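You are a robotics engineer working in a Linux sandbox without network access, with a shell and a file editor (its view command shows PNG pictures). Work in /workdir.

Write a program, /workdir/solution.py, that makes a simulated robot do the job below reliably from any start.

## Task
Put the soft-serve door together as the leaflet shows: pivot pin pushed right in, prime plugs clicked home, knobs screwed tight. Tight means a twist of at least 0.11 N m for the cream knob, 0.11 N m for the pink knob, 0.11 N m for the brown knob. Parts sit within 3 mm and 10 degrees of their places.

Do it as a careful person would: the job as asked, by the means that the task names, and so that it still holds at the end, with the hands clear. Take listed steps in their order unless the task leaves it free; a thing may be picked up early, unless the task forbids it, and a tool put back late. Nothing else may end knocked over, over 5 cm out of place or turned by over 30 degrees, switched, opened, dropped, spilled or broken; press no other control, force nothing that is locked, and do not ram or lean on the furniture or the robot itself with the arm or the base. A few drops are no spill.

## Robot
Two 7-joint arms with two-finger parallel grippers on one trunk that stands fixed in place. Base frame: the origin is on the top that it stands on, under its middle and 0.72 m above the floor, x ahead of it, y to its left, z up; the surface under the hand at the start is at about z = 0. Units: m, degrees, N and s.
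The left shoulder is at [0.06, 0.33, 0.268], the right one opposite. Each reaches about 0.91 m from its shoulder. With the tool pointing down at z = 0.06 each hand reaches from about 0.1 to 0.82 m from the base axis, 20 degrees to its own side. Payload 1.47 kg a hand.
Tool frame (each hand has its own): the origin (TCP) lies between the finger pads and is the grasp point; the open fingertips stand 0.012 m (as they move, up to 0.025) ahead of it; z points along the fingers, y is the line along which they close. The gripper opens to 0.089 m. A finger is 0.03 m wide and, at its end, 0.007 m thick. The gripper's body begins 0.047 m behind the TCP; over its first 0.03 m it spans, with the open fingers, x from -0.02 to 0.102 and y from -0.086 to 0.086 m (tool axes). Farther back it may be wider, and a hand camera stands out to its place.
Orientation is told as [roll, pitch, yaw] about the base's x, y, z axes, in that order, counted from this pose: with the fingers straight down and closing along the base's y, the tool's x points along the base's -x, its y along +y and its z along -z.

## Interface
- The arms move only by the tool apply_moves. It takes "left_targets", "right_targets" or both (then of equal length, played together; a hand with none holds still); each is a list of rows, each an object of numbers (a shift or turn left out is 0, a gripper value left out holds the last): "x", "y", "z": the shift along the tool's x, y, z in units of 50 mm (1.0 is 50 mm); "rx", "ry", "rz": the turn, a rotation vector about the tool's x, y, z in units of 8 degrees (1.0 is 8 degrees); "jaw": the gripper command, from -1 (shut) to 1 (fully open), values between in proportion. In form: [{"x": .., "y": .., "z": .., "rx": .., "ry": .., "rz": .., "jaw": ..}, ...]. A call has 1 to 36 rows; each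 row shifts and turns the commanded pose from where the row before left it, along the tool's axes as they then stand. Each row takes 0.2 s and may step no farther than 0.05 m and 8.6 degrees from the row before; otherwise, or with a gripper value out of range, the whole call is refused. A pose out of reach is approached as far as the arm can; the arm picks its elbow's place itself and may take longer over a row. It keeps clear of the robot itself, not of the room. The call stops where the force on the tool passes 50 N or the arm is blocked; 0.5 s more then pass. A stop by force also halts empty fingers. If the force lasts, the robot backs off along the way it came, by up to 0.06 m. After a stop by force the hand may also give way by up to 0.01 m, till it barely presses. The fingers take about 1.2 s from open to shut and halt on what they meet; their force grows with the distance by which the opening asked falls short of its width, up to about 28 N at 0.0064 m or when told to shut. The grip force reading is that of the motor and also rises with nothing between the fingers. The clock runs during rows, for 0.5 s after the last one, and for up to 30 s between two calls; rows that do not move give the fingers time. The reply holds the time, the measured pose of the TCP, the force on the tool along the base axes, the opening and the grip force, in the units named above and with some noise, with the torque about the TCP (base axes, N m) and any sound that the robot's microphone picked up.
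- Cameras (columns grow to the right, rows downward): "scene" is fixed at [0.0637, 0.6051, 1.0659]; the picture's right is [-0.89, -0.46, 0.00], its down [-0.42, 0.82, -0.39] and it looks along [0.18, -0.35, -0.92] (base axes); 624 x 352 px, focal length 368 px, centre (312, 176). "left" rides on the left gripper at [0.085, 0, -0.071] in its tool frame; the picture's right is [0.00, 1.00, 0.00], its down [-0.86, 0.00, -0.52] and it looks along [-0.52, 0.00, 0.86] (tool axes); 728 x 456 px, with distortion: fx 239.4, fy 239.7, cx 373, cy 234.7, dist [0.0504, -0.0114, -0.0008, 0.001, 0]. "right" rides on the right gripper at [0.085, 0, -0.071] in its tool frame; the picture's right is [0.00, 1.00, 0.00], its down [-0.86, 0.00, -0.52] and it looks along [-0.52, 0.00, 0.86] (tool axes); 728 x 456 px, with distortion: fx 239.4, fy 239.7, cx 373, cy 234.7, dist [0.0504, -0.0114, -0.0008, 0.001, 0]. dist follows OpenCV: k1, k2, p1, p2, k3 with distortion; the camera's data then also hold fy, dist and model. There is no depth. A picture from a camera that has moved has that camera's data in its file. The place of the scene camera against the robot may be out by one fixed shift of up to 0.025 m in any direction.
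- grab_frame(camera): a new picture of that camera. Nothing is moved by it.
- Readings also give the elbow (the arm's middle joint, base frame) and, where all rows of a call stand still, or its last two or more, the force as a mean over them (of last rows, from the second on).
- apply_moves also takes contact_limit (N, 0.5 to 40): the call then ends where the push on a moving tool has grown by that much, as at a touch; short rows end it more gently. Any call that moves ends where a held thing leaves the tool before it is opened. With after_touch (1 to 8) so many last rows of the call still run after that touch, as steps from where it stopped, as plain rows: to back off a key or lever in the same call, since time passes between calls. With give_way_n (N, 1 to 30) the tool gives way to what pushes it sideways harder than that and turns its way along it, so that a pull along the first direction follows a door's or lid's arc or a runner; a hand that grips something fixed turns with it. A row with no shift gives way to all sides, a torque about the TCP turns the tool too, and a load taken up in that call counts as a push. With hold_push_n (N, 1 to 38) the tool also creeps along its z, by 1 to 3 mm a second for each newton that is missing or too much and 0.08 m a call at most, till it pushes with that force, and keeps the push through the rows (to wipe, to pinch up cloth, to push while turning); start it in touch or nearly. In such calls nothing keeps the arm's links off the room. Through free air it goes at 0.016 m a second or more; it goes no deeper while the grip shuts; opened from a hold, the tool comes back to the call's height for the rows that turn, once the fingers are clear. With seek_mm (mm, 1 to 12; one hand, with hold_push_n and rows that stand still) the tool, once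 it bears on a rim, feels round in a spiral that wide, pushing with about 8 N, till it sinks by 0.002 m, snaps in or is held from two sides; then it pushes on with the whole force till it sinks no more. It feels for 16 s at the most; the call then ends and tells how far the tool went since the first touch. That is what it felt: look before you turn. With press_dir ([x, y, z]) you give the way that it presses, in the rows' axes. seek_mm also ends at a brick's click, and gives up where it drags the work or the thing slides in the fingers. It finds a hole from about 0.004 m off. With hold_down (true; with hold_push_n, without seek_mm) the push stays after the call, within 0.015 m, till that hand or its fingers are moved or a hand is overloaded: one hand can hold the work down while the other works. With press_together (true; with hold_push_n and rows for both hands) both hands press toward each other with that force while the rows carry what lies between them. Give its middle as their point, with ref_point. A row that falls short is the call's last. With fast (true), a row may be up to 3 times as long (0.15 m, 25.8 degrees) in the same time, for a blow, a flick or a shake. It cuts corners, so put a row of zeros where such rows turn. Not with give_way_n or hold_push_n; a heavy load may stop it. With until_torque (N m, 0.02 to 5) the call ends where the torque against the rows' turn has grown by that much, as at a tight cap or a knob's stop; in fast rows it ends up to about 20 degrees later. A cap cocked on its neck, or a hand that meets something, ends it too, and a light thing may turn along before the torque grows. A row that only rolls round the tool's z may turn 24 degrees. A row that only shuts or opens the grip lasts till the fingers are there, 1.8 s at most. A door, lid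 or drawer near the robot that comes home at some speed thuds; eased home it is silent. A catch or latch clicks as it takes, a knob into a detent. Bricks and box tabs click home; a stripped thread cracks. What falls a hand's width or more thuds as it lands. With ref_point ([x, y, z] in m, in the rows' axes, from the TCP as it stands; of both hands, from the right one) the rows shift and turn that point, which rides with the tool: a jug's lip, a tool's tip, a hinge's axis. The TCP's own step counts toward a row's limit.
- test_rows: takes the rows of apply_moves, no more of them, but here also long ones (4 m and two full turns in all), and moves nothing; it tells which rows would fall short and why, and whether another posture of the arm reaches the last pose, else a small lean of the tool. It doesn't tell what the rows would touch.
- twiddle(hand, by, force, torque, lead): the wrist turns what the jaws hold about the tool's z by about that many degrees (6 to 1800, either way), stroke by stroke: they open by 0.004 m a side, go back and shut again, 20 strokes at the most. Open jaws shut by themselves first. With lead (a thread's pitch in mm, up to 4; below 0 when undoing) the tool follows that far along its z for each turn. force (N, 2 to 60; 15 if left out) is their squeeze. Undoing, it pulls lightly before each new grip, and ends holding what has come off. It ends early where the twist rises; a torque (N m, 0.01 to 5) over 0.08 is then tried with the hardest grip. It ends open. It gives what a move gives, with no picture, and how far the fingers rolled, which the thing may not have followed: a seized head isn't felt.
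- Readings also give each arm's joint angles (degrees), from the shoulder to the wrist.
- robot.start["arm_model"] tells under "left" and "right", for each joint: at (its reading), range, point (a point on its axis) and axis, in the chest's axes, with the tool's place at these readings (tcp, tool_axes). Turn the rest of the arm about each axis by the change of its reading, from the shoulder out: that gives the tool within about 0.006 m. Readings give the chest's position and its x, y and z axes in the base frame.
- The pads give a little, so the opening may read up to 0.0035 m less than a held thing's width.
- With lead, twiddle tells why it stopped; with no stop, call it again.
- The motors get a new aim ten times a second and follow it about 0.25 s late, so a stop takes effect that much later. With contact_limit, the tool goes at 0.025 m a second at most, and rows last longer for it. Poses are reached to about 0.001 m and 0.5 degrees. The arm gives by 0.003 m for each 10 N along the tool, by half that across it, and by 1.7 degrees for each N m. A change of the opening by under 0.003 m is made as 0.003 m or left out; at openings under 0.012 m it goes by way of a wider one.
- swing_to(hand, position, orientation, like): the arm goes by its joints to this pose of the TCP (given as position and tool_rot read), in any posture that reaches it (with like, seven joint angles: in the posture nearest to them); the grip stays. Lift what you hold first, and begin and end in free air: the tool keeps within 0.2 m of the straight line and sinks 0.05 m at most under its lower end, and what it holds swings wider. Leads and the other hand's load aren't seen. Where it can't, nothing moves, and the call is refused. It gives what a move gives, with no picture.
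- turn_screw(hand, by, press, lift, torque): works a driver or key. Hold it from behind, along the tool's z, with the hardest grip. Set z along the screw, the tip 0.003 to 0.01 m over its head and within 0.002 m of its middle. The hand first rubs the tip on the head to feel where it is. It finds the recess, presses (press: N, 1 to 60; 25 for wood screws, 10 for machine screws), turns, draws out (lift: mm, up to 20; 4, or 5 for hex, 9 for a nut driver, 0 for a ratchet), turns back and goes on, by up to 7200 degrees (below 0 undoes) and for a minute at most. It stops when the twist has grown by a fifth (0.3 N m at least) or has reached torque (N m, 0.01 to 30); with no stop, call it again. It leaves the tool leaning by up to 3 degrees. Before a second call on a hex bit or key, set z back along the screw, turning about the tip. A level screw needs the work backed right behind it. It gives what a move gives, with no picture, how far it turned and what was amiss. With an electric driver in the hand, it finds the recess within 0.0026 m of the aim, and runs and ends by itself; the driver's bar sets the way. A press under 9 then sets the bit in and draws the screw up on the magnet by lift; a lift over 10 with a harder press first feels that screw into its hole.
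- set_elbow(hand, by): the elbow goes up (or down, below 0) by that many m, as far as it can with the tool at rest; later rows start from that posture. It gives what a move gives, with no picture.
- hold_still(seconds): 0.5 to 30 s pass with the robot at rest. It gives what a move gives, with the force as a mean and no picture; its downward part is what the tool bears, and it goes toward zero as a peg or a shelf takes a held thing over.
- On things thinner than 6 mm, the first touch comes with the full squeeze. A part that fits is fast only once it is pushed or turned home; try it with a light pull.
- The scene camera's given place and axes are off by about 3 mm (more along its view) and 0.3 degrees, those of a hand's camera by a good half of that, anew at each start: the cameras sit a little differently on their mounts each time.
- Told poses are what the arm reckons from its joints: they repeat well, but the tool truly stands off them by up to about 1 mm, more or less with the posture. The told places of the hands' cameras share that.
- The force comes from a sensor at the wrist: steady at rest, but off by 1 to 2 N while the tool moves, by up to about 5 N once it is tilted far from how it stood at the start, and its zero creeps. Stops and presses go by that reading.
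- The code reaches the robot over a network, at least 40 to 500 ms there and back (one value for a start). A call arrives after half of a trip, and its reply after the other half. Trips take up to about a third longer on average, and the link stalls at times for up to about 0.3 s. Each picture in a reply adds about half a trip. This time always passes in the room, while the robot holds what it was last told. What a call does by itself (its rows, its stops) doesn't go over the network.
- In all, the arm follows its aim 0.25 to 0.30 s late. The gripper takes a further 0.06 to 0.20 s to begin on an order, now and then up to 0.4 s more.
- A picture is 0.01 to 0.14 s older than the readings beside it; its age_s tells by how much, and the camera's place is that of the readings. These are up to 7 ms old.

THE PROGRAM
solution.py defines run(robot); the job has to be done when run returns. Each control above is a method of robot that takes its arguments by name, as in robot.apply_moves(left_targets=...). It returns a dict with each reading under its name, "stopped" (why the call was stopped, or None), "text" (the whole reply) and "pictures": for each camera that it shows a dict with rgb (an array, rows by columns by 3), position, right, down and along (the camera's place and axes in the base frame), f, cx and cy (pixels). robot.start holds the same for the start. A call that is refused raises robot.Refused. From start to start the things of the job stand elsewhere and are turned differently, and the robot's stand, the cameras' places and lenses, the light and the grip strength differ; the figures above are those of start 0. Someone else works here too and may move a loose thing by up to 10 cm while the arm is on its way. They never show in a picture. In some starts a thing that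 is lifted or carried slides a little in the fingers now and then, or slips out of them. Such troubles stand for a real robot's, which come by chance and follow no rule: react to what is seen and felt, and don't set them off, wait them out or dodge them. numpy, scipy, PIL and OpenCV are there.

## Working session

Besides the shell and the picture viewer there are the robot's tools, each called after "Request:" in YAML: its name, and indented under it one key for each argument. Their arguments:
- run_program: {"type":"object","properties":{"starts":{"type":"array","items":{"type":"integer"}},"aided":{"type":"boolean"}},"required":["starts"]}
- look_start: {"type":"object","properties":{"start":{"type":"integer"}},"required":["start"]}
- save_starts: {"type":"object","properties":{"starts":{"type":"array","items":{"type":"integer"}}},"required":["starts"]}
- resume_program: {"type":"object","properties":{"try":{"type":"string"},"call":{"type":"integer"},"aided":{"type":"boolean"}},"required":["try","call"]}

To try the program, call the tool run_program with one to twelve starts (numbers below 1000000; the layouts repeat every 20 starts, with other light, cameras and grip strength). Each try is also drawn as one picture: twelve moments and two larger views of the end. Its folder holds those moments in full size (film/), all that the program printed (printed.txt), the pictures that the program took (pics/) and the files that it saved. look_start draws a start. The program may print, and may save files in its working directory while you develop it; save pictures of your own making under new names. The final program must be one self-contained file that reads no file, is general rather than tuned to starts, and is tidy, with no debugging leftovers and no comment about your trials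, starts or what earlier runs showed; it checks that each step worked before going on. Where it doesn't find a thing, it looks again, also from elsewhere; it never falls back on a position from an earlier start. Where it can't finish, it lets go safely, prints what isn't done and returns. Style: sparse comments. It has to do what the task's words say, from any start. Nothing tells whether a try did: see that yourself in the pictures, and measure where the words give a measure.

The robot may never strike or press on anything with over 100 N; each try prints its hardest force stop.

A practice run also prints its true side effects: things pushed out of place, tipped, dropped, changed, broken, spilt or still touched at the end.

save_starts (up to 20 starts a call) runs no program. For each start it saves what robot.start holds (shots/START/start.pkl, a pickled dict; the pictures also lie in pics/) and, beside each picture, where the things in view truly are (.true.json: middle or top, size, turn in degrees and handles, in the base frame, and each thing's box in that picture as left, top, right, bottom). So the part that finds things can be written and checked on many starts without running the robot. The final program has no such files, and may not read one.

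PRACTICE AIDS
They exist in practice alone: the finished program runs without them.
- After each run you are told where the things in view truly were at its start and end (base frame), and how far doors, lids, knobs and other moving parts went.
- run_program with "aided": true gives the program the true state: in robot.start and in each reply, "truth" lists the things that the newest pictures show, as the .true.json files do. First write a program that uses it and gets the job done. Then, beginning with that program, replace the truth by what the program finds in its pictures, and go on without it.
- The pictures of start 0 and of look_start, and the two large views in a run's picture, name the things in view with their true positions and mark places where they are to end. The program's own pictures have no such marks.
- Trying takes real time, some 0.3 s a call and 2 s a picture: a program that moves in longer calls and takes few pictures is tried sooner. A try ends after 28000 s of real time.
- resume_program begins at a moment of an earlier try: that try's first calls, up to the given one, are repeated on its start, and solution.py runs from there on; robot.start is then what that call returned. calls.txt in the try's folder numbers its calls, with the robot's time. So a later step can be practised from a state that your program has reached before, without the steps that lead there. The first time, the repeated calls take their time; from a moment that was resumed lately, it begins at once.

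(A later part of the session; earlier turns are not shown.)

View /workdir/tmp/sc0.png

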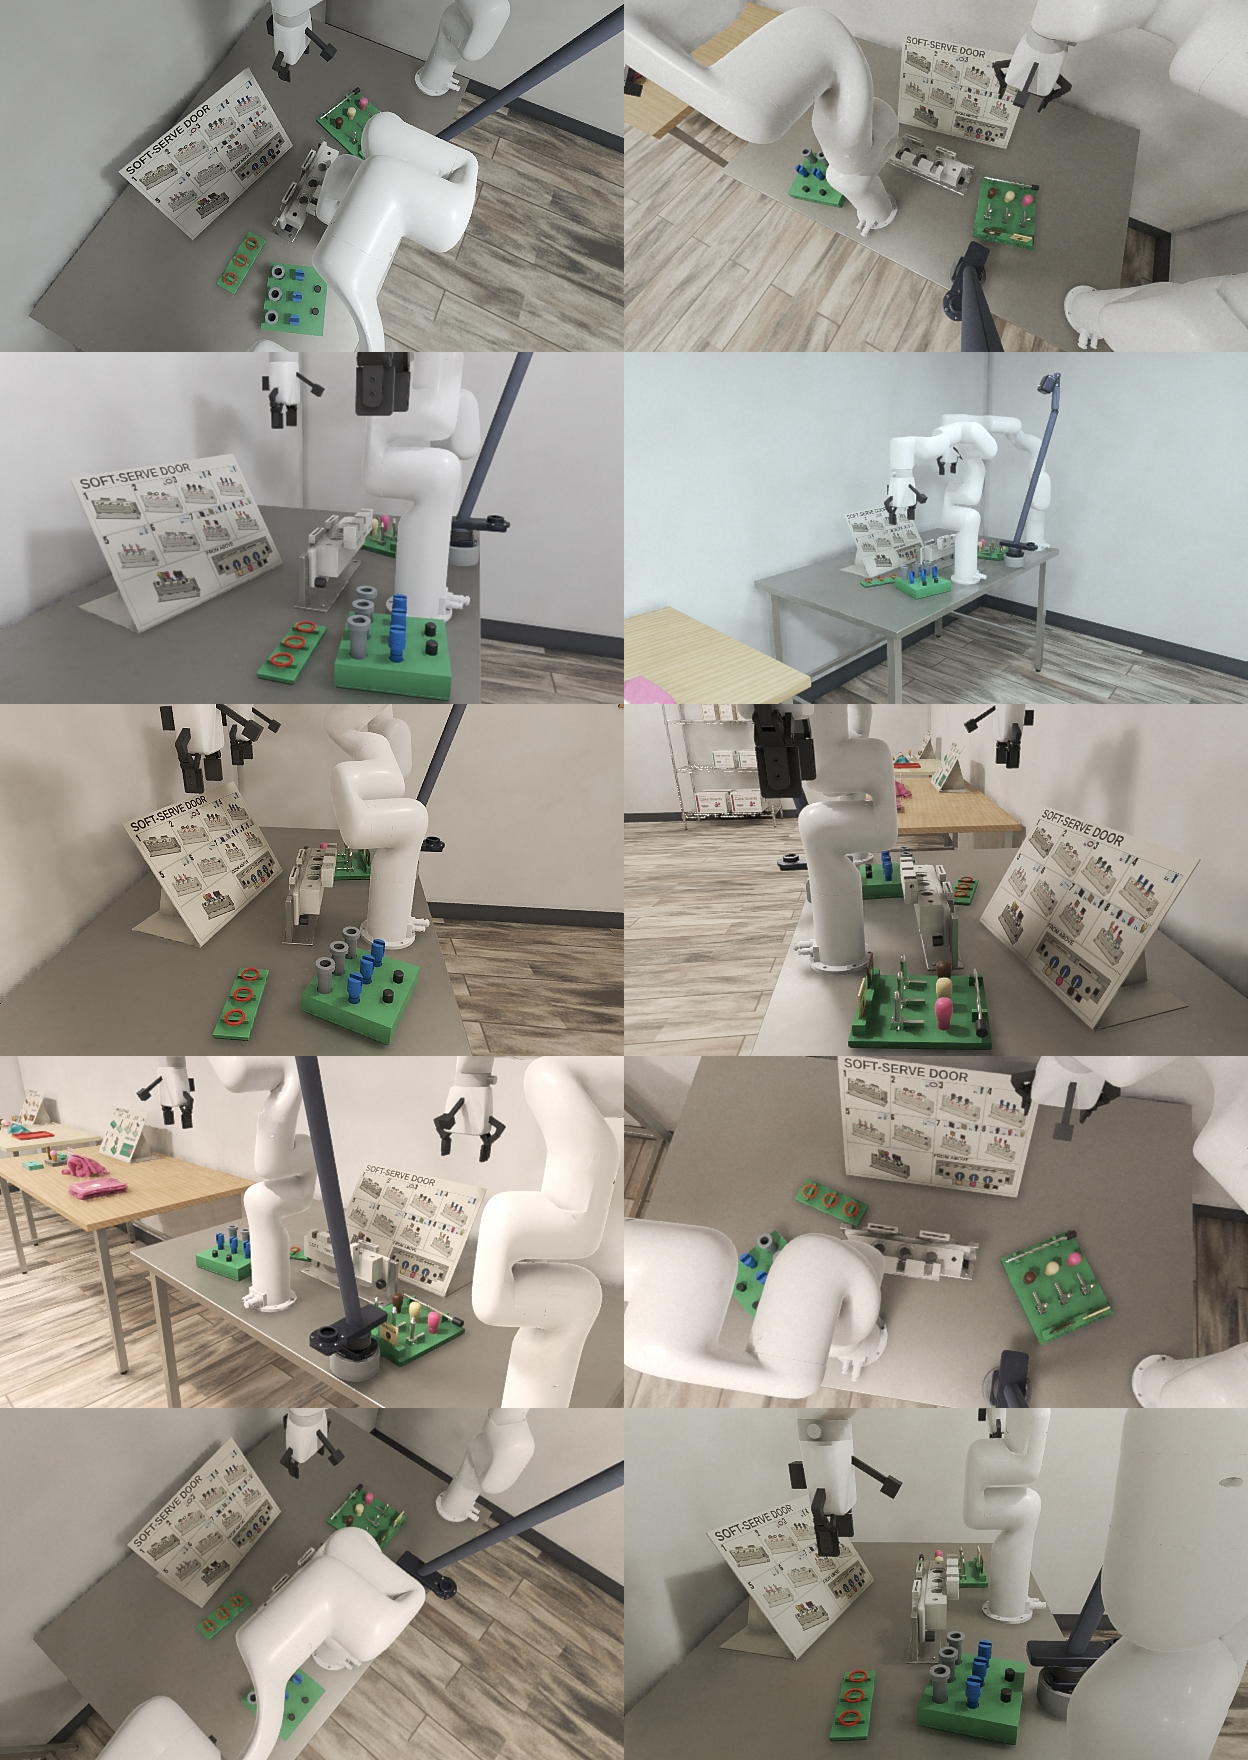

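View /workdir/tmp/sc1.png

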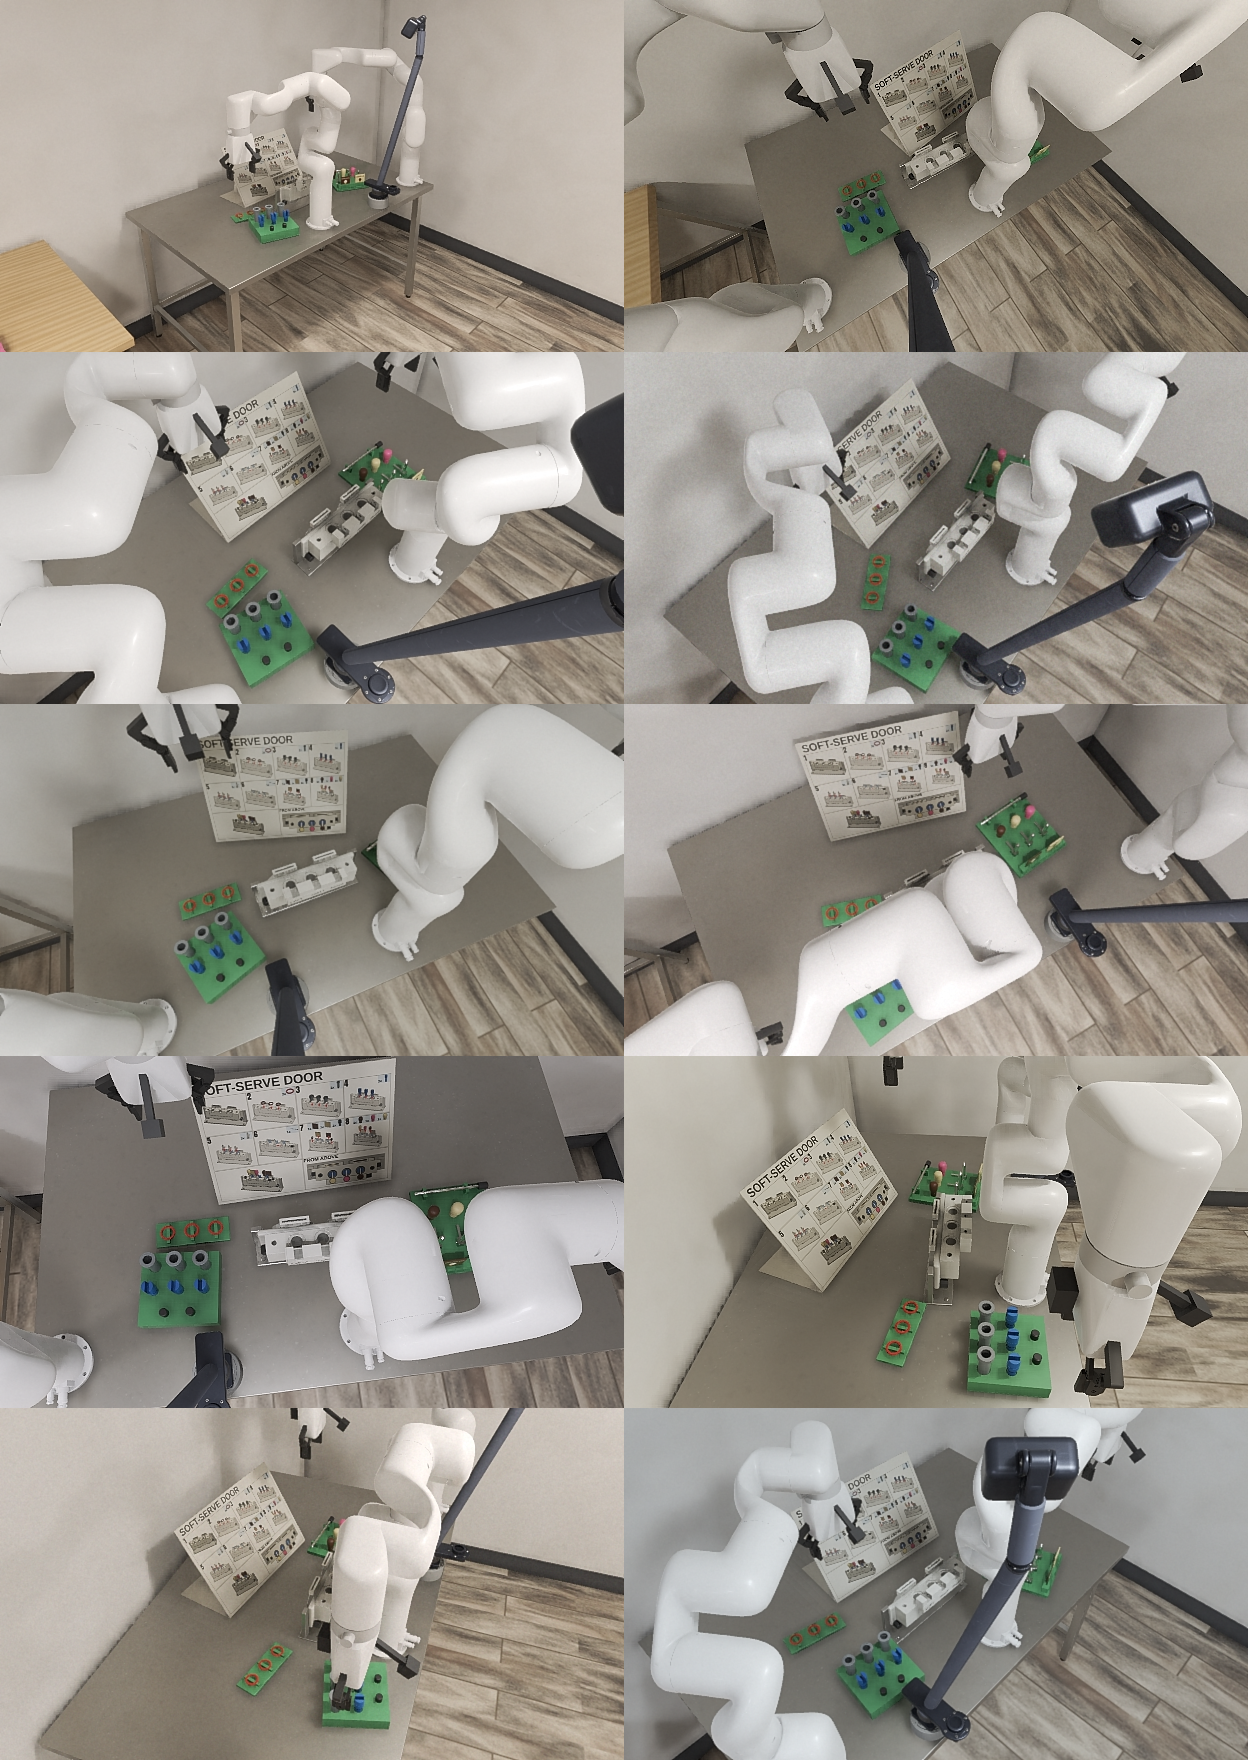

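```bash
cd /workdir; cat > tmp/tab.py <<'E'
import json,pickle,numpy as np
for i in range(20):
    d=pickle.load(open(f'shots/{i}/start.pkl','rb'))
    th={}
    for c in ['scene','left','right']:
        for t in json.load(open(f'shots/{i}/pics/000_{c}.true.json'))['things']:
            th[(t['name'],tuple(t['centre']))]=t
    print('==',i,'L',d['left_position'],d['left_tool_rot'],'R',d['right_position'],d['right_tool_rot'],'chest',d['chest position'], d['arm_model']['left']['point'][0],d['arm_model']['right']['point'][0])
    names=sorted(set(k[0] for k in th))
    s=''
    for n in names:
        v=[t for k,t in th.items() if k[0]==n]
        c=np.mean([t['centre'] for t in v],0)
        s+=f" {n}x{len(v)} {c[0]:.3f},{c[1]:.3f},{c[2]:.3f} y{v[0]['yaw']:.0f};"
    print(s)
E
python3 tmp/tab.py
```

```text
== 0 L [0.0679, 0.7303, 0.3467] [0.0, 0.1, 0.0] R [0.388, 0.0585, 0.3314] [0.0, 0.0, -0.2] chest [0.0, -0.0, 0.268] [0.06, 0.33, 0.0] [0.06, -0.33, 0.0]
 brown knobx1 0.271,-0.003,0.039 y-111; cream knobx1 0.251,-0.055,0.039 y-111; draw leverx2 0.210,-0.010,0.042 y-111; draw valvex3 0.137,0.530,0.048 y-69; pink knobx1 0.232,-0.106,0.039 y-111; pivot pinx1 0.302,-0.077,0.032 y-7; prime plugx1 0.081,0.538,0.039 y-69; spout linerx3 0.189,0.550,0.052 y-69; spout sealx3 0.326,0.513,0.021 y-91;
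== 1 L [0.0674, 0.7303, 0.3375] [0.0, 0.1, 0.1] R [0.3887, 0.0491, 0.311] [0.0, 0.0, 0.0] chest [-0.0002, 0.0001, 0.2681] [0.06, 0.33, 0.0] [0.06, -0.33, 0.0]
 chocolate cardx1 0.136,-0.020,0.045 y-77; cream knobx1 0.266,-0.032,0.039 y-77; draw leverx3 0.213,-0.044,0.042 y-77; draw valvex3 0.067,0.536,0.048 y-76; pivot pinx1 0.321,-0.023,0.032 y26; spout linerx3 0.121,0.549,0.052 y-76; spout sealx3 0.309,0.504,0.021 y-109; vanilla cardx1 0.153,-0.099,0.045 y-77;
== 2 L [0.068, 0.7305, 0.4019] [0.0, 0.1, 0.0] R [0.4623, 0.0184, 0.3357] [0.0, 0.0, -0.1] chest [-0.0001, 0.0002, 0.268] [0.06, 0.33, 0.0] [0.06, -0.33, 0.0]
 cream knobx1 0.239,-0.095,0.039 y-115; draw leverx2 0.202,-0.046,0.042 y-115; draw valvex3 0.071,0.529,0.048 y-83; pink knobx1 0.215,-0.144,0.039 y-115; pivot pinx1 0.287,-0.121,0.032 y-12; prime plugx2 0.021,0.523,0.039 y-83; spout linerx3 0.126,0.536,0.052 y-83; spout sealx3 0.233,0.554,0.021 y-89;
== 3 L [0.0685, 0.7304, 0.335] [0.0, 0.1, 0.0] R [0.3913, 0.0127, 0.416] [0.0, 0.0, 0.0] chest [-0.0001, -0.0001, 0.2682] [0.06, 0.33, 0.0] [0.06, -0.33, 0.0]
 brown knobx1 0.219,-0.001,0.039 y-75; cream knobx1 0.234,-0.054,0.039 y-75; draw leverx3 0.181,-0.068,0.042 y-75; draw valvex3 0.125,0.540,0.048 y-108; pink knobx1 0.249,-0.107,0.039 y-75; pivot pinx1 0.288,-0.042,0.032 y29; spout linerx3 0.177,0.523,0.052 y-108; spout sealx3 0.321,0.582,0.021 y-114;
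== 4 L [0.4129, 0.4364, 0.3668] [0.0, -0.1, 0.0] R [0.4628, 0.012, 0.3367] [0.0, 0.0, 0.0] chest [-0.0001, -0.0, 0.2681] [0.06, 0.33, 0.0] [0.06, -0.33, 0.0]
 chocolate cardx1 0.103,-0.001,0.045 y-80; cream knobx1 0.232,-0.019,0.039 y-80; draw leverx3 0.179,-0.028,0.042 y-80; draw valvex3 0.113,0.548,0.048 y-112; pink knobx1 0.242,-0.074,0.039 y-80; pivot pinx1 0.287,-0.013,0.032 y23; spout linerx3 0.164,0.527,0.052 y-112; spout sealx3 0.329,0.586,0.021 y-89;
== 5 L [0.4616, -0.0321, 0.3506] [0.0, 0.0, 0.0] R [0.0682, -0.7306, 0.415] [0.0, 0.0, 0.0] chest [-0.0001, 0.0001, 0.2678] [0.06, 0.33, 0.0] [0.06, -0.33, 0.0]
 chocolate cardx1 0.120,-0.472,0.045 y-98; cream knobx1 0.238,-0.530,0.039 y-98; draw leverx3 0.184,-0.522,0.042 y-98; draw valvex3 0.162,0.060,0.048 y-88; pink knobx1 0.230,-0.584,0.039 y-98; pivot pinx1 0.292,-0.541,0.032 y5; spout linerx2 0.216,0.089,0.052 y-88; spout sealx3 0.366,-0.012,0.021 y-109; vanilla cardx1 0.108,-0.551,0.045 y-98;
== 6 L [0.0687, 0.7303, 0.4116] [0.0, 0.0, 0.0] R [0.3912, 0.0136, 0.3797] [-0.1, 0.0, -0.1] chest [0.0001, -0.0002, 0.2681] [0.06, 0.33, 0.0] [0.06, -0.33, 0.0]
 cream knobx1 0.211,-0.001,0.039 y-98; draw leverx3 0.157,0.006,0.042 y-98; draw valvex3 0.119,0.570,0.048 y-80; pink knobx1 0.203,-0.056,0.039 y-98; pivot pinx1 0.265,-0.012,0.032 y6; spout linerx3 0.174,0.580,0.052 y-80; spout sealx3 0.296,0.496,0.021 y-67; vanilla cardx1 0.081,-0.023,0.045 y-98;
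== 7 L [0.0684, 0.7305, 0.3231] [0.1, 0.0, 0.0] R [0.4632, 0.0123, 0.3664] [0.0, -0.1, -0.2] chest [0.0002, 0.0001, 0.268] [0.06, 0.33, 0.0] [0.06, -0.33, 0.0]
 chocolate cardx1 0.141,-0.100,0.045 y-59; cream knobx1 0.269,-0.069,0.039 y-59; draw leverx3 0.222,-0.098,0.042 y-59; draw valvex3 0.146,0.546,0.048 y-127; pivot pinx1 0.318,-0.043,0.032 y45; spout linerx3 0.190,0.513,0.052 y-127; spout sealx3 0.362,0.459,0.021 y-106; vanilla cardx1 0.183,-0.168,0.045 y-59;
== 8 L [0.0686, 0.7305, 0.4032] [0.0, 0.0, 0.0] R [0.3855, 0.0671, 0.3386] [0.0, 0.0, 0.0] chest [-0.0001, -0.0002, 0.2679] [0.06, 0.33, 0.0] [0.06, -0.33, 0.0]
 chocolate cardx1 0.160,-0.046,0.045 y-88; cream knobx1 0.287,-0.081,0.039 y-88; draw leverx3 0.233,-0.083,0.042 y-88; draw valvex3 0.071,0.523,0.048 y-89; pivot pinx1 0.342,-0.082,0.032 y16; spout linerx3 0.126,0.524,0.052 y-89; spout sealx3 0.379,0.467,0.021 y-95; vanilla cardx1 0.164,-0.126,0.045 y-88;
== 9 L [0.3909, -0.0323, 0.2889] [-0.1, 0.0, -0.1] R [0.068, -0.7303, 0.357] [0.0, 0.0, 0.1] chest [-0.0001, 0.0, 0.2681] [0.06, 0.33, 0.0] [0.06, -0.33, 0.0]
 chocolate cardx1 0.111,-0.530,0.045 y-88; cream knobx1 0.238,-0.565,0.039 y-88; draw leverx3 0.183,-0.567,0.042 y-88; draw valvex3 0.157,0.011,0.048 y-104; pivot pinx1 0.293,-0.566,0.032 y16; spout linerx3 0.210,-0.002,0.052 y-104; spout sealx3 0.373,0.024,0.021 y-85; vanilla cardx1 0.114,-0.610,0.045 y-88;
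== 10 L [0.0691, 0.7305, 0.3545] [0.0, 0.0, 0.0] R [0.3912, 0.0147, 0.4018] [0.0, 0.1, 0.0] chest [-0.0001, 0.0, 0.268] [0.06, 0.33, 0.0] [0.06, -0.33, 0.0]
 chocolate cardx1 0.221,-0.012,0.045 y-116; cream knobx1 0.317,-0.102,0.039 y-116; draw leverx3 0.268,-0.079,0.042 y-116; draw valvex3 0.144,0.526,0.048 y-109; pivot pinx1 0.365,-0.129,0.032 y-12; spout linerx3 0.196,0.508,0.052 y-109; spout sealx3 0.324,0.512,0.021 y-104; vanilla cardx1 0.187,-0.084,0.045 y-116;
== 11 L [0.3185, -0.0332, 0.3954] [0.0, 0.0, 0.0] R [0.0684, -0.7306, 0.3406] [0.0, 0.0, 0.0] chest [-0.0001, -0.0001, 0.2681] [0.06, 0.33, 0.0] [0.06, -0.33, 0.0]
 chocolate cardx1 0.084,-0.526,0.045 y-90; cream knobx1 0.209,-0.566,0.039 y-90; draw leverx3 0.154,-0.566,0.042 y-90; draw valvex3 0.182,0.081,0.048 y-93; pivot pinx1 0.264,-0.569,0.032 y14; spout linerx3 0.237,0.079,0.052 y-93; spout sealx3 0.330,0.047,0.021 y-94; vanilla cardx1 0.084,-0.606,0.045 y-90;
== 12 L [0.4623, -0.0267, 0.3456] [0.0, 0.0, 0.0] R [0.2963, -0.4436, 0.4052] [0.0, 0.2, 0.1] chest [-0.0002, 0.0, 0.2681] [0.06, 0.33, 0.0] [0.06, -0.33, 0.0]
 chocolate cardx1 0.214,-0.453,0.045 y-92; cream knobx1 0.338,-0.497,0.039 y-92; draw leverx3 0.283,-0.495,0.042 y-92; draw valvex3 0.171,0.088,0.048 y-102; pivot pinx1 0.393,-0.501,0.032 y12; spout linerx3 0.225,0.076,0.052 y-102; spout sealx3 0.331,0.055,0.021 y-84; vanilla cardx1 0.212,-0.533,0.045 y-92;
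== 13 L [0.4626, -0.0123, 0.3619] [0.0, 0.0, 0.0] R [0.0681, -0.7308, 0.3295] [0.0, 0.0, 0.0] chest [-0.0001, -0.0002, 0.2681] [0.06, 0.33, 0.0] [0.06, -0.33, 0.0]
 chocolate cardx1 0.185,-0.537,0.045 y-76; cream knobx1 0.316,-0.545,0.039 y-76; draw leverx3 0.264,-0.558,0.042 y-76; draw valvex3 0.154,0.053,0.048 y-84; pivot pinx1 0.370,-0.535,0.032 y28; spout linerx3 0.209,0.058,0.052 y-84; spout sealx3 0.369,-0.027,0.021 y-58; vanilla cardx1 0.205,-0.614,0.045 y-76;
== 14 L [0.3917, -0.0018, 0.4158] [0.0, 0.0, 0.0] R [0.1127, -0.7273, 0.3774] [-0.1, 0.0, 0.0] chest [-0.0, 0.0001, 0.268] [0.06, 0.33, 0.0] [0.06, -0.33, 0.0]
 chocolate cardx1 0.148,-0.461,0.045 y-71; cream knobx1 0.279,-0.458,0.039 y-71; draw leverx3 0.227,-0.476,0.042 y-71; draw valvex3 0.154,0.126,0.048 y-71; pivot pinx1 0.332,-0.444,0.032 y33; spout linerx3 0.206,0.144,0.052 y-71; spout sealx3 0.327,0.125,0.021 y-89; vanilla cardx1 0.173,-0.537,0.045 y-71;
== 15 L [0.0687, 0.7303, 0.3432] [0.0, 0.0, 0.0] R [0.3873, 0.0589, 0.3177] [0.0, 0.0, 0.0] chest [0.0001, 0.0, 0.2679] [0.06, 0.33, 0.0] [0.06, -0.33, 0.0]
 chocolate cardx1 0.191,-0.018,0.045 y-83; cream knobx1 0.320,-0.043,0.039 y-83; draw leverx3 0.266,-0.050,0.042 y-83; draw valvex3 0.062,0.526,0.048 y-82; pivot pinx1 0.375,-0.040,0.032 y20; spout linerx3 0.117,0.534,0.052 y-82; spout sealx3 0.318,0.492,0.021 y-107; vanilla cardx1 0.200,-0.098,0.045 y-83;
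== 16 L [0.3914, -0.0144, 0.4134] [0.0, 0.0, 0.0] R [0.0679, -0.7307, 0.3386] [0.0, 0.0, -0.1] chest [-0.0, 0.0001, 0.268] [0.06, 0.33, 0.0] [0.06, -0.33, 0.0]
 chocolate cardx1 0.168,-0.530,0.045 y-89; cream knobx1 0.293,-0.569,0.039 y-89; draw leverx3 0.239,-0.569,0.042 y-89; draw valvex3 0.182,0.070,0.048 y-94; pivot pinx1 0.348,-0.571,0.032 y15; spout linerx3 0.237,0.066,0.052 y-94; spout sealx3 0.324,0.042,0.021 y-90; vanilla cardx1 0.169,-0.610,0.045 y-89;
== 17 L [0.0684, 0.7303, 0.3687] [0.0, 0.0, 0.0] R [0.3905, 0.0253, 0.405] [0.0, 0.0, 0.0] chest [0.0001, 0.0001, 0.2682] [0.06, 0.33, 0.0] [0.06, -0.33, 0.0]
 chocolate cardx1 0.174,0.001,0.045 y-101; cream knobx1 0.289,-0.061,0.039 y-101; draw leverx3 0.235,-0.051,0.042 y-101; draw valvex3 0.100,0.526,0.048 y-92; pivot pinx1 0.343,-0.075,0.032 y3; spout linerx3 0.155,0.525,0.052 y-92; spout sealx3 0.333,0.479,0.021 y-102; vanilla cardx1 0.159,-0.078,0.045 y-101;
== 18 L [0.0683, 0.7307, 0.3588] [0.1, 0.0, 0.1] R [0.3916, 0.0112, 0.3773] [0.0, 0.0, -0.1] chest [0.0, -0.0, 0.2681] [0.06, 0.33, 0.0] [0.06, -0.33, 0.0]
 brown knobx1 0.320,0.020,0.039 y-95; cream knobx1 0.315,-0.035,0.039 y-95; draw leverx3 0.261,-0.030,0.042 y-95; draw valvex3 0.086,0.534,0.048 y-73; pink knobx1 0.310,-0.090,0.039 y-95; pivot pinx1 0.370,-0.043,0.032 y8; spout linerx3 0.138,0.550,0.052 y-73; spout sealx3 0.339,0.529,0.021 y-104;
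== 19 L [0.318, -0.0302, 0.3926] [0.2, 0.0, -0.3] R [0.0686, -0.7302, 0.3443] [0.1, 0.0, 0.0] chest [-0.0001, 0.0, 0.268] [0.06, 0.33, 0.0] [0.06, -0.33, 0.0]
 chocolate cardx1 0.046,-0.565,0.045 y-70; cream knobx1 0.177,-0.560,0.039 y-70; draw leverx3 0.126,-0.579,0.042 y-70; draw valvex3 0.172,0.006,0.048 y-96; pivot pinx1 0.230,-0.544,0.032 y34; spout linerx3 0.226,0.000,0.052 y-96; spout sealx3 0.421,0.036,0.021 y-101; vanilla cardx1 0.073,-0.640,0.045 y-70;
```

```bash
cd /workdir; python3 -c "
import cv2,numpy as np
a=cv2.imread('shots/16/pics/000_scene.png')[0:240,170:480]
cv2.imwrite('tmp/a.png',cv2.resize(a,None,fx=4,fy=4,interpolation=cv2.INTER_CUBIC))
"
```

```text
(no output)
```

View /workdir/tmp/a.png

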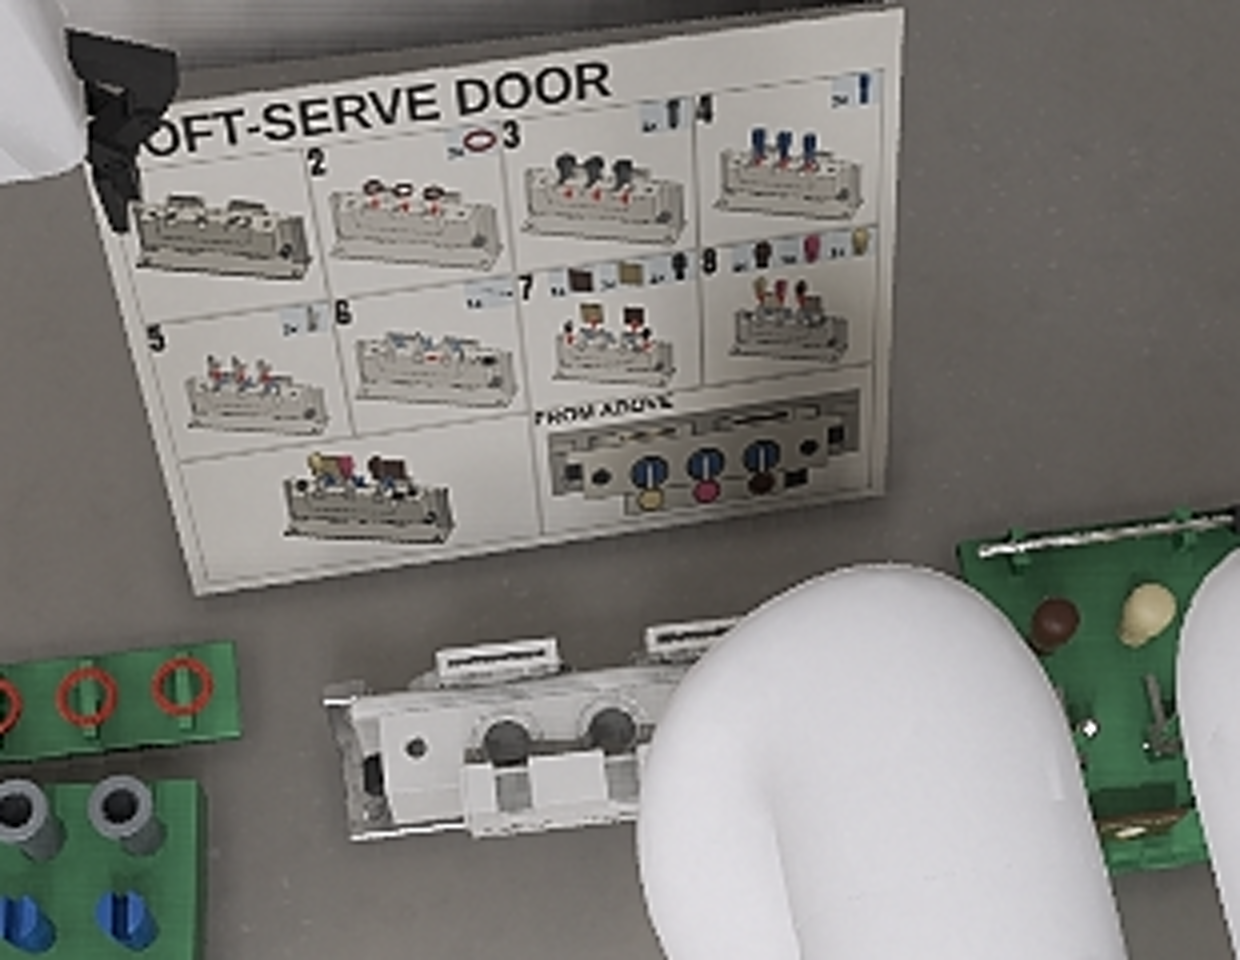

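Request:
look_start:
  start: 14

```text
clock: 0.0
left_position: [0.3917, -0.0018, 0.4158]
left_tool_rot: [0.0, 0.0, 0.0]
left_force: [0.0, 0.0, 0.0]
left_moment: [0.0, 0.0, 0.0]
left_opening: 0.0888
left_grip_force: 0.1
left_joint angles: [37.1, 0.9, 8.0, 84.9, -0.1, 94.2, -134.9]
left_elbow: [0.1009, 0.2899, 0.56]
right_position: [0.1127, -0.7273, 0.3774]
right_tool_rot: [-0.1, 0.0, 0.0]
right_force: [0.0, 0.0, 0.0]
right_moment: [0.0, 0.0, 0.0]
right_opening: 0.0888
right_grip_force: 0.2
right_joint angles: [-78.3, -14.3, -3.5, 107.3, -0.9, 86.9, 98.4]
right_elbow: [0.052, -0.309, 0.565]
chest position: [-0.0, 0.0001, 0.268]
chest axes: [[1.0, 0.0, 0.0], [0.0, 1.0, 0.0], [0.0, 0.0, 1.0]]
head pan, tilt: [-21.5, 63.1]
pictures: runs/002_start14/pics/000_scene.png, runs/002_start14/pics/000_right.png, runs/002_start14/pics/000_left.png
```

View /workdir/runs/002_start14/pics/000_scene.png

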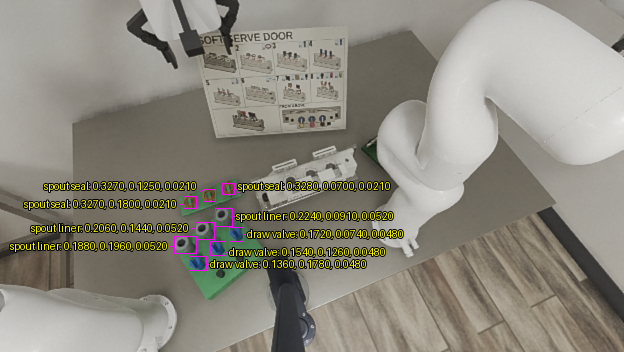

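```bash
cd /workdir; python3 -c "
import cv2,numpy as np,pickle
for i in range(20):
    d=pickle.load(open(f'shots/{i}/start.pkl','rb'))
    p=d['pictures']
    print(i,[k for k in d if 'head' in k], p['scene']['position'], p['scene']['f'],p['scene']['rgb'].shape, [(p[c]['f'],p[c]['cx'],p[c]['cy'],p[c]['rgb'].shape,p[c].get('model'),list(p[c].get('dist',[]))) for c in ['left']], p['right']['f'])
"; ls runs runs/*
```

```text
0 [] [0.0637 0.6051 1.0659] 367.9 (352, 624, 3) [(239.4, 373.0, 234.7, (456, 728, 3), 'radial', [np.float64(0.0504), np.float64(-0.0114), np.float64(-0.0008), np.float64(0.001), np.float64(0.0)])] 239.4
1 ['head pan, tilt'] [-0.0924  0.0327  0.7664] 250.5 (352, 624, 3) [(239.4, 373.0, 234.7, (456, 728, 3), 'radial', [np.float64(0.0504), np.float64(-0.0114), np.float64(-0.0008), np.float64(0.001), np.float64(0.0)])] 239.4
2 [] [-0.0056  1.1657  0.4104] 466.6 (352, 624, 3) [(239.4, 373.0, 234.7, (456, 728, 3), 'radial', [np.float64(0.0504), np.float64(-0.0114), np.float64(-0.0008), np.float64(0.001), np.float64(0.0)])] 239.4
3 [] [-1.0516  1.9732  0.693 ] 483.6 (352, 624, 3) [(239.4, 373.0, 234.7, (456, 728, 3), 'radial', [np.float64(0.0504), np.float64(-0.0114), np.float64(-0.0008), np.float64(0.001), np.float64(0.0)])] 239.4
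4 [] [0.1332 1.1175 0.5186] 399.3 (352, 624, 3) [(239.4, 373.0, 234.7, (456, 728, 3), 'radial', [np.float64(0.0504), np.float64(-0.0114), np.float64(-0.0008), np.float64(0.001), np.float64(0.0)])] 239.4
5 [] [ 0.1452 -1.1833  0.4763] 465.6 (352, 624, 3) [(239.4, 373.0, 234.7, (456, 728, 3), 'radial', [np.float64(0.0504), np.float64(-0.0114), np.float64(-0.0008), np.float64(0.001), np.float64(0.0)])] 239.4
6 [] [-0.6276 -0.5382  0.6155] 483.6 (352, 624, 3) [(239.4, 373.0, 234.7, (456, 728, 3), 'radial', [np.float64(0.0504), np.float64(-0.0114), np.float64(-0.0008), np.float64(0.001), np.float64(0.0)])] 239.4
7 [] [-0.0288  0.1513  1.1026] 483.6 (352, 624, 3) [(239.4, 373.0, 234.7, (456, 728, 3), 'radial', [np.float64(0.0504), np.float64(-0.0114), np.float64(-0.0008), np.float64(0.001), np.float64(0.0)])] 239.4
8 [] [-0.0205  0.5256  1.0924] 365.8 (352, 624, 3) [(239.4, 373.0, 234.7, (456, 728, 3), 'radial', [np.float64(0.0504), np.float64(-0.0114), np.float64(-0.0008), np.float64(0.001), np.float64(0.0)])] 239.4
9 [] [0.2251 0.5745 0.4895] 401.4 (352, 624, 3) [(239.4, 373.0, 234.7, (456, 728, 3), 'radial', [np.float64(0.0504), np.float64(-0.0114), np.float64(-0.0008), np.float64(0.001), np.float64(0.0)])] 239.4
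10 [] [-1.2491  1.6827  1.0265] 483.6 (352, 624, 3) [(239.4, 373.0, 234.7, (456, 728, 3), 'radial', [np.float64(0.0504), np.float64(-0.0114), np.float64(-0.0008), np.float64(0.001), np.float64(0.0)])] 239.4
11 ['head pan, tilt'] [-0.0983 -0.037   0.7638] 215.3 (352, 624, 3) [(239.4, 373.0, 234.7, (456, 728, 3), 'radial', [np.float64(0.0504), np.float64(-0.0114), np.float64(-0.0008), np.float64(0.001), np.float64(0.0)])] 239.4
12 [] [-0.0759  0.1938  0.9281] 376.3 (352, 624, 3) [(239.4, 373.0, 234.7, (456, 728, 3), 'radial', [np.float64(0.0504), np.float64(-0.0114), np.float64(-0.0008), np.float64(0.001), np.float64(0.0)])] 239.4
13 [] [-0.1322  0.3252  1.2416] 483.6 (352, 624, 3) [(239.4, 373.0, 234.7, (456, 728, 3), 'radial', [np.float64(0.0504), np.float64(-0.0114), np.float64(-0.0008), np.float64(0.001), np.float64(0.0)])] 239.4
14 ['head pan, tilt'] [-0.0909 -0.0273  0.7658] 283.5 (352, 624, 3) [(239.4, 373.0, 234.7, (456, 728, 3), 'radial', [np.float64(0.0504), np.float64(-0.0114), np.float64(-0.0008), np.float64(0.001), np.float64(0.0)])] 239.4
15 [] [-0.0451  0.4348  1.0712] 390.0 (352, 624, 3) [(239.4, 373.0, 234.7, (456, 728, 3), 'radial', [np.float64(0.0504), np.float64(-0.0114), np.float64(-0.0008), np.float64(0.001), np.float64(0.0)])] 239.4
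16 [] [-0.0625 -0.1831  1.0855] 483.6 (352, 624, 3) [(239.4, 373.0, 234.7, (456, 728, 3), 'radial', [np.float64(0.0504), np.float64(-0.0114), np.float64(-0.0008), np.float64(0.001), np.float64(0.0)])] 239.4
17 [] [0.2325 1.0077 0.8113] 421.5 (352, 624, 3) [(239.4, 373.0, 234.7, (456, 728, 3), 'radial', [np.float64(0.0504), np.float64(-0.0114), np.float64(-0.0008), np.float64(0.001), np.float64(0.0)])] 239.4
18 [] [-0.0204  1.1915  1.0733] 483.6 (352, 624, 3) [(239.4, 373.0, 234.7, (456, 728, 3), 'radial', [np.float64(0.0504), np.float64(-0.0114), np.float64(-0.0008), np.float64(0.001), np.float64(0.0)])] 239.4
19 [] [-0.3771  0.3546  1.1603] 483.6 (352, 624, 3) [(239.4, 373.0, 234.7, (456, 728, 3), 'radial', [np.float64(0.0504), np.float64(-0.0114), np.float64(-0.0008), np.float64(0.001), np.float64(0.0)])] 239.4
runs:
002_start14

runs/002_start14:
pics
```

```bash
cd /workdir; mkdir -p dev; cat > dev/lib0.py <<'E'
import numpy as np, cv2, pickle
from scipy.spatial.transform import Rotation as Rot
DOWN = np.diag([-1.0, 1.0, -1.0])
def rpy(r, p, y):
    return Rot.from_euler('xyz', [r, p, y], degrees=True).as_matrix() @ DOWN
def to_rpy(R):
    return Rot.from_matrix(R @ DOWN).as_euler('xyz', degrees=True)
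def rows_between(p0, R0, p1, R1, step=0.045, turn=8.0, n=None):
    rv = Rot.from_matrix(R0.T @ R1).as_rotvec()
    n = n or max(1, int(np.ceil(np.linalg.norm(p1 - p0) / step)), int(np.ceil(np.degrees(np.linalg.norm(rv)) / turn)))
    out = []; R = R0
    for i in range(n):
        d = R.T @ (p1 - p0) / n / 0.05
        w = np.degrees(rv) / n / 8
        out.append(dict(x=float(d[0]), y=float(d[1]), z=float(d[2]), rx=float(w[0]), ry=float(w[1]), rz=float(w[2])))
        R = R @ Rot.from_rotvec(rv / n).as_matrix()
    return out
class Arm:
    def __init__(s, robot, side):
        s.robot = robot; s.side = side; s.last = robot.start
    @property
    def p(s): return np.array(s.last[s.side + '_position'])
    @property
    def R(s): return rpy(*s.last[s.side + '_tool_rot'])
    def rows(s, rows, **kw):
        for i in range(0, len(rows), 36):
            s.last = s.robot.apply_moves(**{s.side + '_targets': rows[i:i + 36]}, **kw)
        return s.last
    def go(s, p, R=None, **kw):
        R = s.R if R is None else R
        r = s.rows(rows_between(s.p, s.R, np.array(p, float), R), **kw)
        print('go', np.round(p, 4), np.round(to_rpy(R), 1), '->', r[s.side + '_position'], r[s.side + '_tool_rot'], r[s.side + '_joint angles'], r['stopped'], r['clock'])
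        return r
    def look(s):
        return s.robot.grab_frame(camera=s.side)
E
cat > dev/e1.py <<'E'
def run(robot):
    print([ (t['name'],t['centre']) for t in robot.start.get('truth',[])])
    a = Arm(robot, 'left')
    r = a.go(a.p + [0, 0, 0.02])
    print(r.keys()); print(r['text']); print(r['pictures'].keys())
    r = a.go([0.30, 0.55, 0.36])
    r = a.look(); print(r.keys()); print(r['text'])
    a.go([0.30, 0.27, 0.40]); a.look()
    a.go([0.36, 0.27, 0.28]); a.look()
    a.go([0.40, 0.27, 0.26]); a.look()
    a.go([0.30, 0.27, 0.25], rpy(0,0,0)); a.look()
    a.go([0.30, 0.27, 0.25], rpy(0,0,60)); a.look()
    a.go([0.25, 0.27, 0.25], rpy(0,0,120)); a.look()
    a.go([0.25, 0.27, 0.25], rpy(0,0,179)); a.look()
    t = robot.test_rows(left_targets=[dict(x=2.0)]); print(t)
E
cat dev/lib0.py dev/e1.py > solution.py
```

```text
(no output)
```

Request:
run_program:
  starts: [0]
  aided: true

```text
start 0: the program ran to its end; ended at 20 s after 18 calls; force stops 0; side effects: none; picture: runs/003_start0/film.png
truly, at the start (base frame, m): spout seal middle [0.327, 0.568, 0.021], turned -91.0 degrees; spout liner middle [0.169, 0.601, 0.052], turned -69.0 degrees; draw valve middle [0.117, 0.581, 0.048], turned -69.0 degrees; draw lever middle [0.22, 0.016, 0.042], turned -111.0 degrees; spout seal middle [0.326, 0.513, 0.021], turned -91.0 degrees; spout liner middle [0.189, 0.55, 0.052], turned -69.0 degrees; draw valve middle [0.137, 0.53, 0.048], turned -69.0 degrees; draw lever middle [0.2, -0.035, 0.042], turned -111.0 degrees; spout seal middle [0.325, 0.458, 0.021], turned -91.0 degrees; spout liner middle [0.208, 0.499, 0.052], turned -69.0 degrees; draw valve middle [0.157, 0.479, 0.048], turned -69.0 degrees; pivot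 pin middle [0.302, -0.077, 0.032], turned -7.0 degrees; cream knob middle [0.251, -0.055, 0.039], turned -111.0 degrees; pink knob middle [0.232, -0.106, 0.039], turned -111.0 degrees; brown knob middle [0.271, -0.003, 0.039], turned -111.0 degrees; prime plug middle [0.081, 0.538, 0.039], turned -69.0 degrees
truly, at the end (base frame, m): spout seal middle [0.327, 0.568, 0.021], turned -91.0 degrees; spout liner middle [0.169, 0.601, 0.052], turned -69.0 degrees; draw valve middle [0.117, 0.581, 0.048], turned -69.0 degrees; draw lever middle [0.22, 0.016, 0.042], turned -111.0 degrees; spout seal middle [0.326, 0.513, 0.021], turned -91.0 degrees; spout liner middle [0.189, 0.55, 0.052], turned -69.0 degrees; draw valve middle [0.137, 0.53, 0.048], turned -69.0 degrees; draw lever middle [0.2, -0.035, 0.042], turned -111.0 degrees; spout seal middle [0.325, 0.458, 0.021], turned -91.0 degrees; spout liner middle [0.208, 0.499, 0.052], turned -69.0 degrees; draw valve middle [0.157, 0.479, 0.048], turned -69.0 degrees; pivot pin middle [0.302, -0.077, 0.032], turned -7.0 degrees; vanilla card middle [0.12, -0.047, 0.045], turned -111.0 degrees; chocolate card middle [0.149, 0.027, 0.045], turned -111.0 degrees; cream knob middle [0.251, -0.055, 0.039], turned -111.0 degrees; pink knob middle [0.232, -0.106, 0.039], turned -111.0 degrees
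the last pose)", 'left hand would fall short': "row 1 (row 1: the arm would meet the robot's body; short by 0.1 m and 0.0 degrees; another posture of the arm reaches the last pose)", 'truth': [{'name': 'spout seal', 'centre': [0.327, 0.568, 0.021], 'size': [0.034, 0.034, 0.004], 'yaw': -91.0, 'tilt': 0, 'foot_top_z': [0.019, 0.023]}, {'name': 'spout liner', 'centre': [0.169, 0.601, 0.052], 'size': [0.034, 0.034, 0.09], 'yaw': -69.0, 'tilt': 0, 'foot_top_z': [0.007, 0.097]}, {'name': 'draw valve', 'centre': [0.117, 0.581, 0.048], 'size': [0.025, 0.025, 0.082], 'yaw': -69.0, 'tilt': 0, 'foot_top_z': [0.007, 0.089]}, {'name': 'draw lever', 'centre': [0.22, 0.016, 0.042], 'size': [0.016, 0.049, 0.071], 'yaw': -111.0, 'tilt': 0, 'foot_top_z': [0.006, 0.077]}, {'name': 'spout seal', 'centre': [0.326, 0.513, 0.021], 'size': [0.034, 0.034, 0.004], 'yaw': -91.0, 'tilt': 0, 'foot_top_z': [0.019, 0.023]}, {'name': 'spout liner', 'centre': [0.189, 0.55, 0.052], 'size': [0.034, 0.034, 0.09], 'yaw': -69.0, 'tilt': 0, 'foot_top_z': [0.007, 0.097]}, {'name': 'draw valve', 'centre': [0.137, 0.53, 0.048], 'size': [0.025, 0.025, 0.082], 'yaw': -69.0, 'tilt': 0, 'foot_top_z': [0.007, 0.089]}, {'name': 'draw lever', 'centre': [0.2, -0.035, 0.042], 'size': [0.016, 0.049, 0.071], 'yaw': -111.0, 'tilt': 0, 'foot_top_z': [0.006, 0.077]}, {'name': 'spout seal', 'centre': [0.325, 0.458, 0.021], 'size': [0.034, 0.034, 0.004], 'yaw': -91.0, 'tilt': 0, 'foot_top_z': [0.019, 0.023]}, {'name': 'spout liner', 'centre': [0.208, 0.499, 0.052], 'size': [0.034, 0.034, 0.09], 'yaw': -69.0, 'tilt': 0, 'foot_top_z': [0.007, 0.097]}, {'name': 'draw valve', 'centre': [0.157, 0.479, 0.048], 'size': [0.025, 0.025, 0.082], 'yaw': -69.0, 'tilt': 0, 'foot_top_z': [0.007, 0.089]}, {'name': 'pivot pin', 'centre': [0.302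, -0.077, 0.032], 'size': [0.018, 0.018, 0.174], 'yaw': -7.0, 'tilt': 90, 'foot_top_z': [0.023, 0.041]}, {'name': 'cream knob', 'centre': [0.251, -0.055, 0.039], 'size': [0.026, 0.026, 0.048], 'yaw': -111.0, 'tilt': 0, 'foot_top_z': [0.015, 0.063]}, {'name': 'pink knob', 'centre': [0.232, -0.106, 0.039], 'size': [0.026, 0.026, 0.048], 'yaw': -111.0, 'tilt': 0, 'foot_top_z': [0.015, 0.063]}, {'name': 'brown knob', 'centre': [0.271, -0.003, 0.039], 'size': [0.026, 0.026, 0.048], 'yaw': -111.0, 'tilt': 0, 'foot_top_z': [0.015, 0.063]}, {'name': 'prime plug', 'centre': [0.081, 0.538, 0.039], 'size': [0.018, 0.018, 0.04], 'yaw': -69.0, 'tilt': 0, 'foot_top_z': [0.019, 0.059]}], 'pictures': {}}
```

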